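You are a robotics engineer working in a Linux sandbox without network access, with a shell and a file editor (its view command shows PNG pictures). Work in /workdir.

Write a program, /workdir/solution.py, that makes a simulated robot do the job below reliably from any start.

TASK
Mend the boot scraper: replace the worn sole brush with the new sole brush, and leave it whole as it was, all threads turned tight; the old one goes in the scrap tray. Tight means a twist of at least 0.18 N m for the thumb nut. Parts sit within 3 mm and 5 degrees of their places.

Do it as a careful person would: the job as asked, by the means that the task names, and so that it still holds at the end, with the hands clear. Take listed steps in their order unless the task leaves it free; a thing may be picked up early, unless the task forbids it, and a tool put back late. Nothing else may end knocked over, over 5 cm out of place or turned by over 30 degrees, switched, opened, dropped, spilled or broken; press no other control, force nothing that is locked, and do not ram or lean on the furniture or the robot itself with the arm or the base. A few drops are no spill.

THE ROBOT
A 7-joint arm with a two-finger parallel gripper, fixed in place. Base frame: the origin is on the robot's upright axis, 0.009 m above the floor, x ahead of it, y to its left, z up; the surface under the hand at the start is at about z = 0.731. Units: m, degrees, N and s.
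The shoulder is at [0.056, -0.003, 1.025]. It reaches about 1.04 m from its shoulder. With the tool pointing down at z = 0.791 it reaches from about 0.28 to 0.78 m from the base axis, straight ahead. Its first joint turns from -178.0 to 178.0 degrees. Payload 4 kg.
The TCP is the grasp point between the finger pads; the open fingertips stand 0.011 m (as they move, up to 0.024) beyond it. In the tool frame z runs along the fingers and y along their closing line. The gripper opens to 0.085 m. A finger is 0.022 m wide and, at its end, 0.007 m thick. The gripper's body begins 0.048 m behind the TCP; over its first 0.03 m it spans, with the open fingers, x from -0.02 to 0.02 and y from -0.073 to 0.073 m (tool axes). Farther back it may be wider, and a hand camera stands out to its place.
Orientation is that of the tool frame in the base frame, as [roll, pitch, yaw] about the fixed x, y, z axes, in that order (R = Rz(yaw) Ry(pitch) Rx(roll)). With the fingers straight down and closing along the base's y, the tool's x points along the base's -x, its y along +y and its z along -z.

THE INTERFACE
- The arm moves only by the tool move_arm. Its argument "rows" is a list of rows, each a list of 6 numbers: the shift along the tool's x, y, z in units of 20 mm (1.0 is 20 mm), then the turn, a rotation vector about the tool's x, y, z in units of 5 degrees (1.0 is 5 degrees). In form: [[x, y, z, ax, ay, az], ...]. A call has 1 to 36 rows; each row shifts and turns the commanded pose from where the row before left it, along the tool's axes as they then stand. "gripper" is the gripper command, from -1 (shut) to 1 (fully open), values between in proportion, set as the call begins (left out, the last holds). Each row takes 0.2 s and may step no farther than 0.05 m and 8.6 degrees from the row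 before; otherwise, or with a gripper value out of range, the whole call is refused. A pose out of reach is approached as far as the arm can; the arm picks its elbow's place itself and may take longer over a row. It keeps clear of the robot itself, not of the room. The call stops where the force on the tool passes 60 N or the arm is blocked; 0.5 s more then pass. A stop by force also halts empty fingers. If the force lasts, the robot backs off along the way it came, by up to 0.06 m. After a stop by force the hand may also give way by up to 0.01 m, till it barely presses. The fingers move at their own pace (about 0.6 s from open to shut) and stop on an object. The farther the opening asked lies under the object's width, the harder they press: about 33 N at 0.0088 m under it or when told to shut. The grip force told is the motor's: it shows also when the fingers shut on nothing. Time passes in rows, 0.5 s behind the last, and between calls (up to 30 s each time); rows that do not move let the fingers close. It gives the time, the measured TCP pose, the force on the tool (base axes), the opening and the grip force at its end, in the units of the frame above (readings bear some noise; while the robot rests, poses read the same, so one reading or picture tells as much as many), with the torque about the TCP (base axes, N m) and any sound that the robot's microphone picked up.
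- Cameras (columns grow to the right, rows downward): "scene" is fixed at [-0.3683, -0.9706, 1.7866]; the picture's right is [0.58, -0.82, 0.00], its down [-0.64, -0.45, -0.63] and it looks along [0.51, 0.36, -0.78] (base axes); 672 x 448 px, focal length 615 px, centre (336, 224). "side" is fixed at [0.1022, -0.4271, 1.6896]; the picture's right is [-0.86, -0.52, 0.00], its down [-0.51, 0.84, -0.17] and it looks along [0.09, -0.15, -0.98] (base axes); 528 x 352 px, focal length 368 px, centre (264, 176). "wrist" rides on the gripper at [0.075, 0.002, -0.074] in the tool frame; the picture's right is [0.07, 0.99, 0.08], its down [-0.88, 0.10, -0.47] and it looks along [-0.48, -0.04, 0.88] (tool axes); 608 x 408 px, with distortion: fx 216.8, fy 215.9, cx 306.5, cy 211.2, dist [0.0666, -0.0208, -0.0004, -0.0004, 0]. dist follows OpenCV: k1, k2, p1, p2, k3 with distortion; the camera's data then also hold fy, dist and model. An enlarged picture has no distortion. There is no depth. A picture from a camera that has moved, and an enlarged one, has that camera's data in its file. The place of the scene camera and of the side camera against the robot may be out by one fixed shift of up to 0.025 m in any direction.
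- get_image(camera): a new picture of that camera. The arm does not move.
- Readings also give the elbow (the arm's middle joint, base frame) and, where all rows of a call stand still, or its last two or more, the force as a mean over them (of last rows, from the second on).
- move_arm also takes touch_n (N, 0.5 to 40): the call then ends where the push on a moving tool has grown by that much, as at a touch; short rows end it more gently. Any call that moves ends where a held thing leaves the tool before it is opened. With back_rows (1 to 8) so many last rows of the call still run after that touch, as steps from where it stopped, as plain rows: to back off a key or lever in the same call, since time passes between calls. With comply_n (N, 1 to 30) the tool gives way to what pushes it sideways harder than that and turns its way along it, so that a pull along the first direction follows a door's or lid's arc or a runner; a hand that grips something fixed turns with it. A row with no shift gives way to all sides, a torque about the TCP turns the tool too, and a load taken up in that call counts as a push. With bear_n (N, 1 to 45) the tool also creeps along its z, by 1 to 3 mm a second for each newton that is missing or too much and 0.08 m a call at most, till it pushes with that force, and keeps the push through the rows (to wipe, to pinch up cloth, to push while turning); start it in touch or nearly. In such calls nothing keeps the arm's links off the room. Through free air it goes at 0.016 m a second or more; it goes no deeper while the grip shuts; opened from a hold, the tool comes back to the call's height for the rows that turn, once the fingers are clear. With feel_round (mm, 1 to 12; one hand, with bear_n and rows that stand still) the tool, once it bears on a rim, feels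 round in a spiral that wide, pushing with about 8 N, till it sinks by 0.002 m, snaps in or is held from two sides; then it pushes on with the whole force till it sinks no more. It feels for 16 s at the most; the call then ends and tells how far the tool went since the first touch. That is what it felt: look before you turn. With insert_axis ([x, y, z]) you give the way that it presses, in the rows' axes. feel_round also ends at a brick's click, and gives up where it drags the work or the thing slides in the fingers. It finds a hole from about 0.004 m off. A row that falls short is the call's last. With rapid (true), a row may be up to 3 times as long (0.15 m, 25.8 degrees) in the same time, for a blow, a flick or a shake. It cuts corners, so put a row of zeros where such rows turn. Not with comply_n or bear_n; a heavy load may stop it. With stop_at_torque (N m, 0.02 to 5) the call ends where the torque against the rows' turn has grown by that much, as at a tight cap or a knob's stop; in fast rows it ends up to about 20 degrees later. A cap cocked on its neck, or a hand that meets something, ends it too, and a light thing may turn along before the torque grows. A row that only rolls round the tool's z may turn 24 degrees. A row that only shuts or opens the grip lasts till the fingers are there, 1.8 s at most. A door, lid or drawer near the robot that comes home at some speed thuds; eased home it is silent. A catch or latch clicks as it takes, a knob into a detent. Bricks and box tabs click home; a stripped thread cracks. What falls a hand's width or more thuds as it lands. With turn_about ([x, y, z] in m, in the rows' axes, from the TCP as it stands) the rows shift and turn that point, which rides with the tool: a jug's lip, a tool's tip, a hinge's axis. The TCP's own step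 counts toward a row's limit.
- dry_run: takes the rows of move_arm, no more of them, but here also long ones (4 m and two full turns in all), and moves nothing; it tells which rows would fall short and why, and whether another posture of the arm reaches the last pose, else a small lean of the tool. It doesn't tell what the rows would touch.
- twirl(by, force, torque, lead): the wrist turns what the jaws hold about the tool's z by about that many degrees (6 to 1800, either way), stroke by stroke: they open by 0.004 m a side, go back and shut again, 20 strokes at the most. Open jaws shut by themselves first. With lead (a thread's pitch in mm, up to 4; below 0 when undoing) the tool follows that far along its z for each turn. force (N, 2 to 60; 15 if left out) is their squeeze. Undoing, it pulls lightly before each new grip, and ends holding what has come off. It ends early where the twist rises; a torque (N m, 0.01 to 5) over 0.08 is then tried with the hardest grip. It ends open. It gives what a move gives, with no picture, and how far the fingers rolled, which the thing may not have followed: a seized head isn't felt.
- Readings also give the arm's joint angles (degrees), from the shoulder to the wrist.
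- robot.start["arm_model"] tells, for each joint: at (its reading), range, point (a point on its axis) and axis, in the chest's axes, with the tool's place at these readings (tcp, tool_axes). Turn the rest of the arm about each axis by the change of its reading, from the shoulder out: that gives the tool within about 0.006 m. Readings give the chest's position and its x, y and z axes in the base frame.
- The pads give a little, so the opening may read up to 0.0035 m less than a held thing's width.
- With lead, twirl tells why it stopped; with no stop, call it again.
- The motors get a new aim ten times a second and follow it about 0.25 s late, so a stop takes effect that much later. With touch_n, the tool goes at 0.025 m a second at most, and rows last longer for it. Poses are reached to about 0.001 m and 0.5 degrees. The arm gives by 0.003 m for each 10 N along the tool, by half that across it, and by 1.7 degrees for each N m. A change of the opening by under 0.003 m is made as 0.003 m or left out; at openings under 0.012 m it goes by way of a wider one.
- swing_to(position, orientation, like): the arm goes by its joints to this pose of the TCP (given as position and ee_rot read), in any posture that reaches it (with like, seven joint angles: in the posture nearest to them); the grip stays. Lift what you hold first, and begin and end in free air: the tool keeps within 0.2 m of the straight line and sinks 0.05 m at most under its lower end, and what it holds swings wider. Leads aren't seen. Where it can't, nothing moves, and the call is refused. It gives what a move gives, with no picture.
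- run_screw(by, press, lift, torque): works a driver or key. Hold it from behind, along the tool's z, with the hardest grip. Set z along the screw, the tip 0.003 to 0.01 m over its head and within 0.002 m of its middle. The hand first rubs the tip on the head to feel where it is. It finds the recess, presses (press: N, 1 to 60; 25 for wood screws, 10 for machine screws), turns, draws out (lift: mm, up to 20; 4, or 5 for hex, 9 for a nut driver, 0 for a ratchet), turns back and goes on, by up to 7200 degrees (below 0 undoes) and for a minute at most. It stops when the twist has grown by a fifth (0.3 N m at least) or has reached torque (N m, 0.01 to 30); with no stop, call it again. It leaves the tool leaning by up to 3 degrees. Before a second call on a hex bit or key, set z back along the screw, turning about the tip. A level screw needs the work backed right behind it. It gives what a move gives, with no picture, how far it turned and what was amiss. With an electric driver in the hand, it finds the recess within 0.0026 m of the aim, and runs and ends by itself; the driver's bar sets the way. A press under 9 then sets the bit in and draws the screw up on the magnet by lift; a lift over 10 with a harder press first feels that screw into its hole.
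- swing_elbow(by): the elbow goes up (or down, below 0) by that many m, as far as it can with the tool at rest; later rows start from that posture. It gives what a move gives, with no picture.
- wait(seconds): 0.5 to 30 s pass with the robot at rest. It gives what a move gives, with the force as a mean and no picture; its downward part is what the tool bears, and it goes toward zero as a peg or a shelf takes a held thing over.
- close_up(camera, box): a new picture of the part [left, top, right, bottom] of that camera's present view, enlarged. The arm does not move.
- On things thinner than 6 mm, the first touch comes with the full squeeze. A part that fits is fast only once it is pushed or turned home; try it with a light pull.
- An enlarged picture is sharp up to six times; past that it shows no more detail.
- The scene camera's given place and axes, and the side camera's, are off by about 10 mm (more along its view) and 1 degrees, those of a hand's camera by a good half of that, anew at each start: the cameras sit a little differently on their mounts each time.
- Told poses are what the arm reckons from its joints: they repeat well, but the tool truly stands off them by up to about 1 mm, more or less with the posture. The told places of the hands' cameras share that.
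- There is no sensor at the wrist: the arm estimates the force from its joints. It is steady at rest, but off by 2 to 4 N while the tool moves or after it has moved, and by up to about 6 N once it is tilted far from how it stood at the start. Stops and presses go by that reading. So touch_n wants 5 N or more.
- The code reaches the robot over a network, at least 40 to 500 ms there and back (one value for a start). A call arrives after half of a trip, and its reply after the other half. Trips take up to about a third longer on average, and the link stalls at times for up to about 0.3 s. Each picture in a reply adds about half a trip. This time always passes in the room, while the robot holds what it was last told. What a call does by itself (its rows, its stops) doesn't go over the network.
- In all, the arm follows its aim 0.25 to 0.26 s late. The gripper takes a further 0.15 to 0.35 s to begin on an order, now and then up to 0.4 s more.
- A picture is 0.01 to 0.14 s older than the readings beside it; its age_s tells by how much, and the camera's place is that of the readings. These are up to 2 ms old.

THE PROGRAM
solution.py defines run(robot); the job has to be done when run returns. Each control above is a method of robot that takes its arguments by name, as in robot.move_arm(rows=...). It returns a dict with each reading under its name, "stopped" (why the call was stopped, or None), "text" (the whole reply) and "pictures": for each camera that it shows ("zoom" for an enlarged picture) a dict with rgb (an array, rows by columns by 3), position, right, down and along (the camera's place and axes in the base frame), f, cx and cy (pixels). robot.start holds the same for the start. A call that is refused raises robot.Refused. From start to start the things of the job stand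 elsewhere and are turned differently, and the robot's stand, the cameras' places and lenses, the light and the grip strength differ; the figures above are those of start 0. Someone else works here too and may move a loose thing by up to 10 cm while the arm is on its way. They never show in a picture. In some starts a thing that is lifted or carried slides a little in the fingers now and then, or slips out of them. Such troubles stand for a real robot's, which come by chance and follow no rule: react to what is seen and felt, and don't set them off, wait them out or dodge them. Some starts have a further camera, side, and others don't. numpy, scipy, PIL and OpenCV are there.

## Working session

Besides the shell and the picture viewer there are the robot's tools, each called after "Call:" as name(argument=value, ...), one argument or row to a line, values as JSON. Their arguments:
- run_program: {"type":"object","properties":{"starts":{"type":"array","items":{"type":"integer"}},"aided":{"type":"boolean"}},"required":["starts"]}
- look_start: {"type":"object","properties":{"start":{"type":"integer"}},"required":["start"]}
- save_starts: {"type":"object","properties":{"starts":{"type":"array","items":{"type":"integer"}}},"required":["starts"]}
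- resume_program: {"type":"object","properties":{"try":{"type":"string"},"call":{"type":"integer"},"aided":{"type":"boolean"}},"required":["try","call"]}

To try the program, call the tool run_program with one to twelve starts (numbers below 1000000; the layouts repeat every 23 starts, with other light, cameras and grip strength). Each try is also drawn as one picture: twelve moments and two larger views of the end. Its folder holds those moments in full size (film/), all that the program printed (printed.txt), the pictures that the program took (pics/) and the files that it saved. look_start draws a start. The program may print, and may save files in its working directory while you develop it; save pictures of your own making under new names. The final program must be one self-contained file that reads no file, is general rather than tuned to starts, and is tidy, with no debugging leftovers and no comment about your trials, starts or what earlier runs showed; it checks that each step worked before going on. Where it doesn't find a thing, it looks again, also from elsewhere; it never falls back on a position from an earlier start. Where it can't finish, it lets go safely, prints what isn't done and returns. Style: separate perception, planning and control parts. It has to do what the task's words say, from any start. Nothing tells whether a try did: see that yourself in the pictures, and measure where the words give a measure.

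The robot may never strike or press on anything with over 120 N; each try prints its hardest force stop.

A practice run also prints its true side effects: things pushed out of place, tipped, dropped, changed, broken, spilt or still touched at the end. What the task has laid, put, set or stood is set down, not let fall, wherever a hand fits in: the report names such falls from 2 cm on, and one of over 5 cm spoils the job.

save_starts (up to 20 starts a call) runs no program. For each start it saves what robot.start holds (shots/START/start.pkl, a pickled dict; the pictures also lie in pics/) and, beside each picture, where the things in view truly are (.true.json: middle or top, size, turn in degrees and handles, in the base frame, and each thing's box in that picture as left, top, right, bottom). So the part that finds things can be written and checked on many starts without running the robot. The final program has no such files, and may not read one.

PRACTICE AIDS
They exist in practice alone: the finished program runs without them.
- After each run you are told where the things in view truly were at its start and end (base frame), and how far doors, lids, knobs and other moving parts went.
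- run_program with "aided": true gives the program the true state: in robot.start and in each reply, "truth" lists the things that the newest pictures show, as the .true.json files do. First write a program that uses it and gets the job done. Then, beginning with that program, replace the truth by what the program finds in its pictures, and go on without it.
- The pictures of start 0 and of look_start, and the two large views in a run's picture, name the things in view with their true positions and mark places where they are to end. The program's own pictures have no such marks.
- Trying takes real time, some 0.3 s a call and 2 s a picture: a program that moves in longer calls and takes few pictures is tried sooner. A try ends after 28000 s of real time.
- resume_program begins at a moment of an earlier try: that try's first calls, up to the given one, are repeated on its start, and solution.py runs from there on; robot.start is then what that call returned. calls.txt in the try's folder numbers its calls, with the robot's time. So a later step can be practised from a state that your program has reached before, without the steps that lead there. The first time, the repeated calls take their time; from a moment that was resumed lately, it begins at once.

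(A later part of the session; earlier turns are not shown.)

View /workdir/runs/031_start328909/film.png

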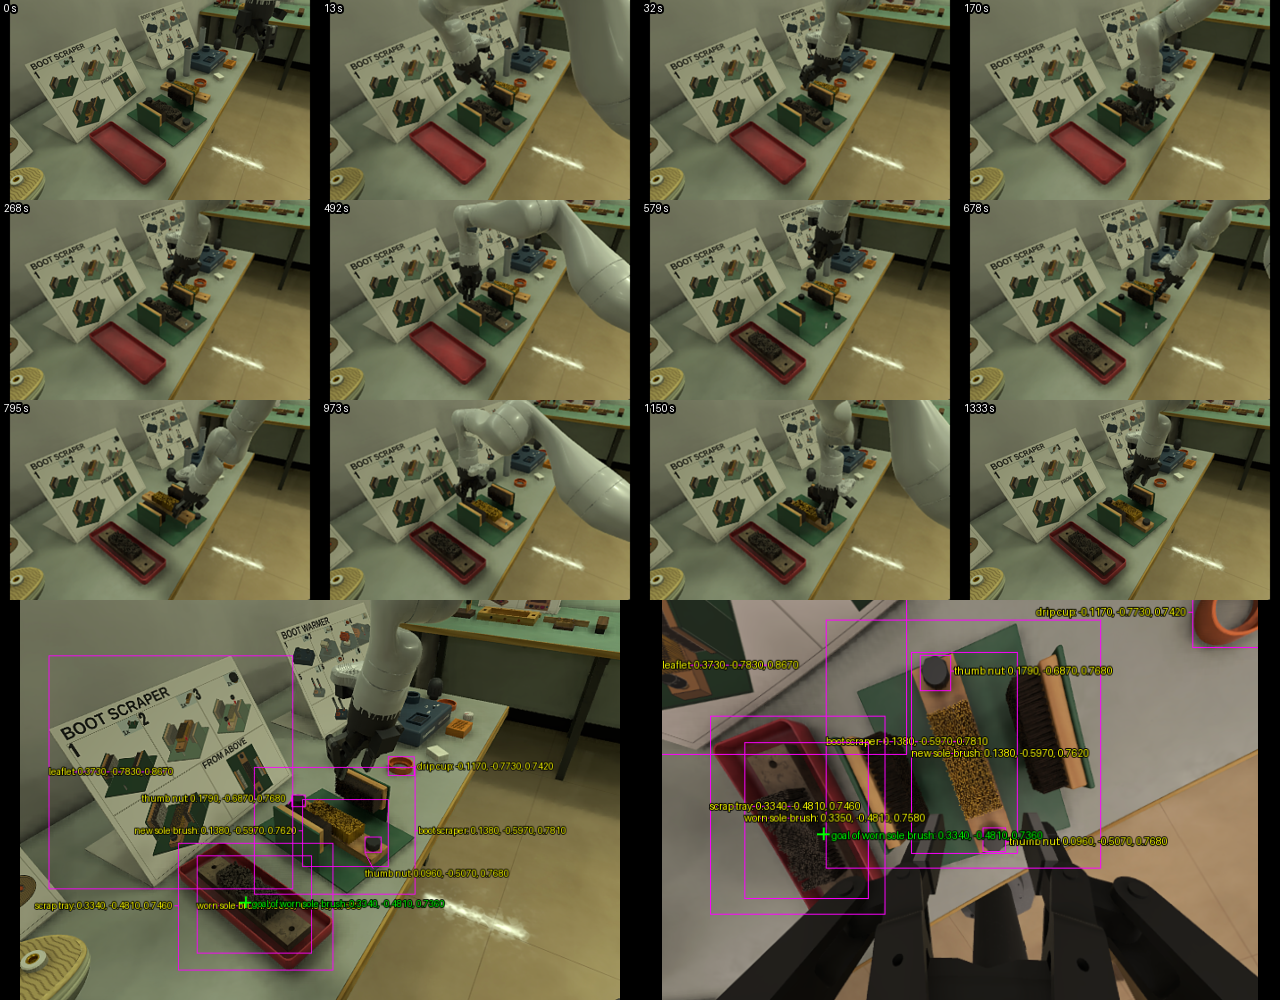

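```bash
cd /workdir && md5sum solution.py runs/03[01]_*/solution.py | cut -d' ' -f1 | sort | uniq -c; grep -c "dbg\|pickle\|truth\|open(" solution.py; cat runs/03[01]_*/printed.txt | sort | uniq -c | sort -rn; grep -l slipped runs/03[01]_*/printed.txt | wc -l
```

```text
     25 f2aec0f02ae9a39c93c37cac8a6406e6
0
     24 The boot scraper is mended.
      5 Could not seat the new brush on the studs: the thing slipped out of the fingers.
      5 Could not screw the near thumb nut tight: the thread did not take the thumb nut.
      3 Could not screw the far thumb nut tight: the thread did not take the thumb nut.
      2 Could not seat the new brush on the studs: something is in the fingers' way.
      1 Could not seat the new brush on the studs: the brush is not where it should be.
3
```

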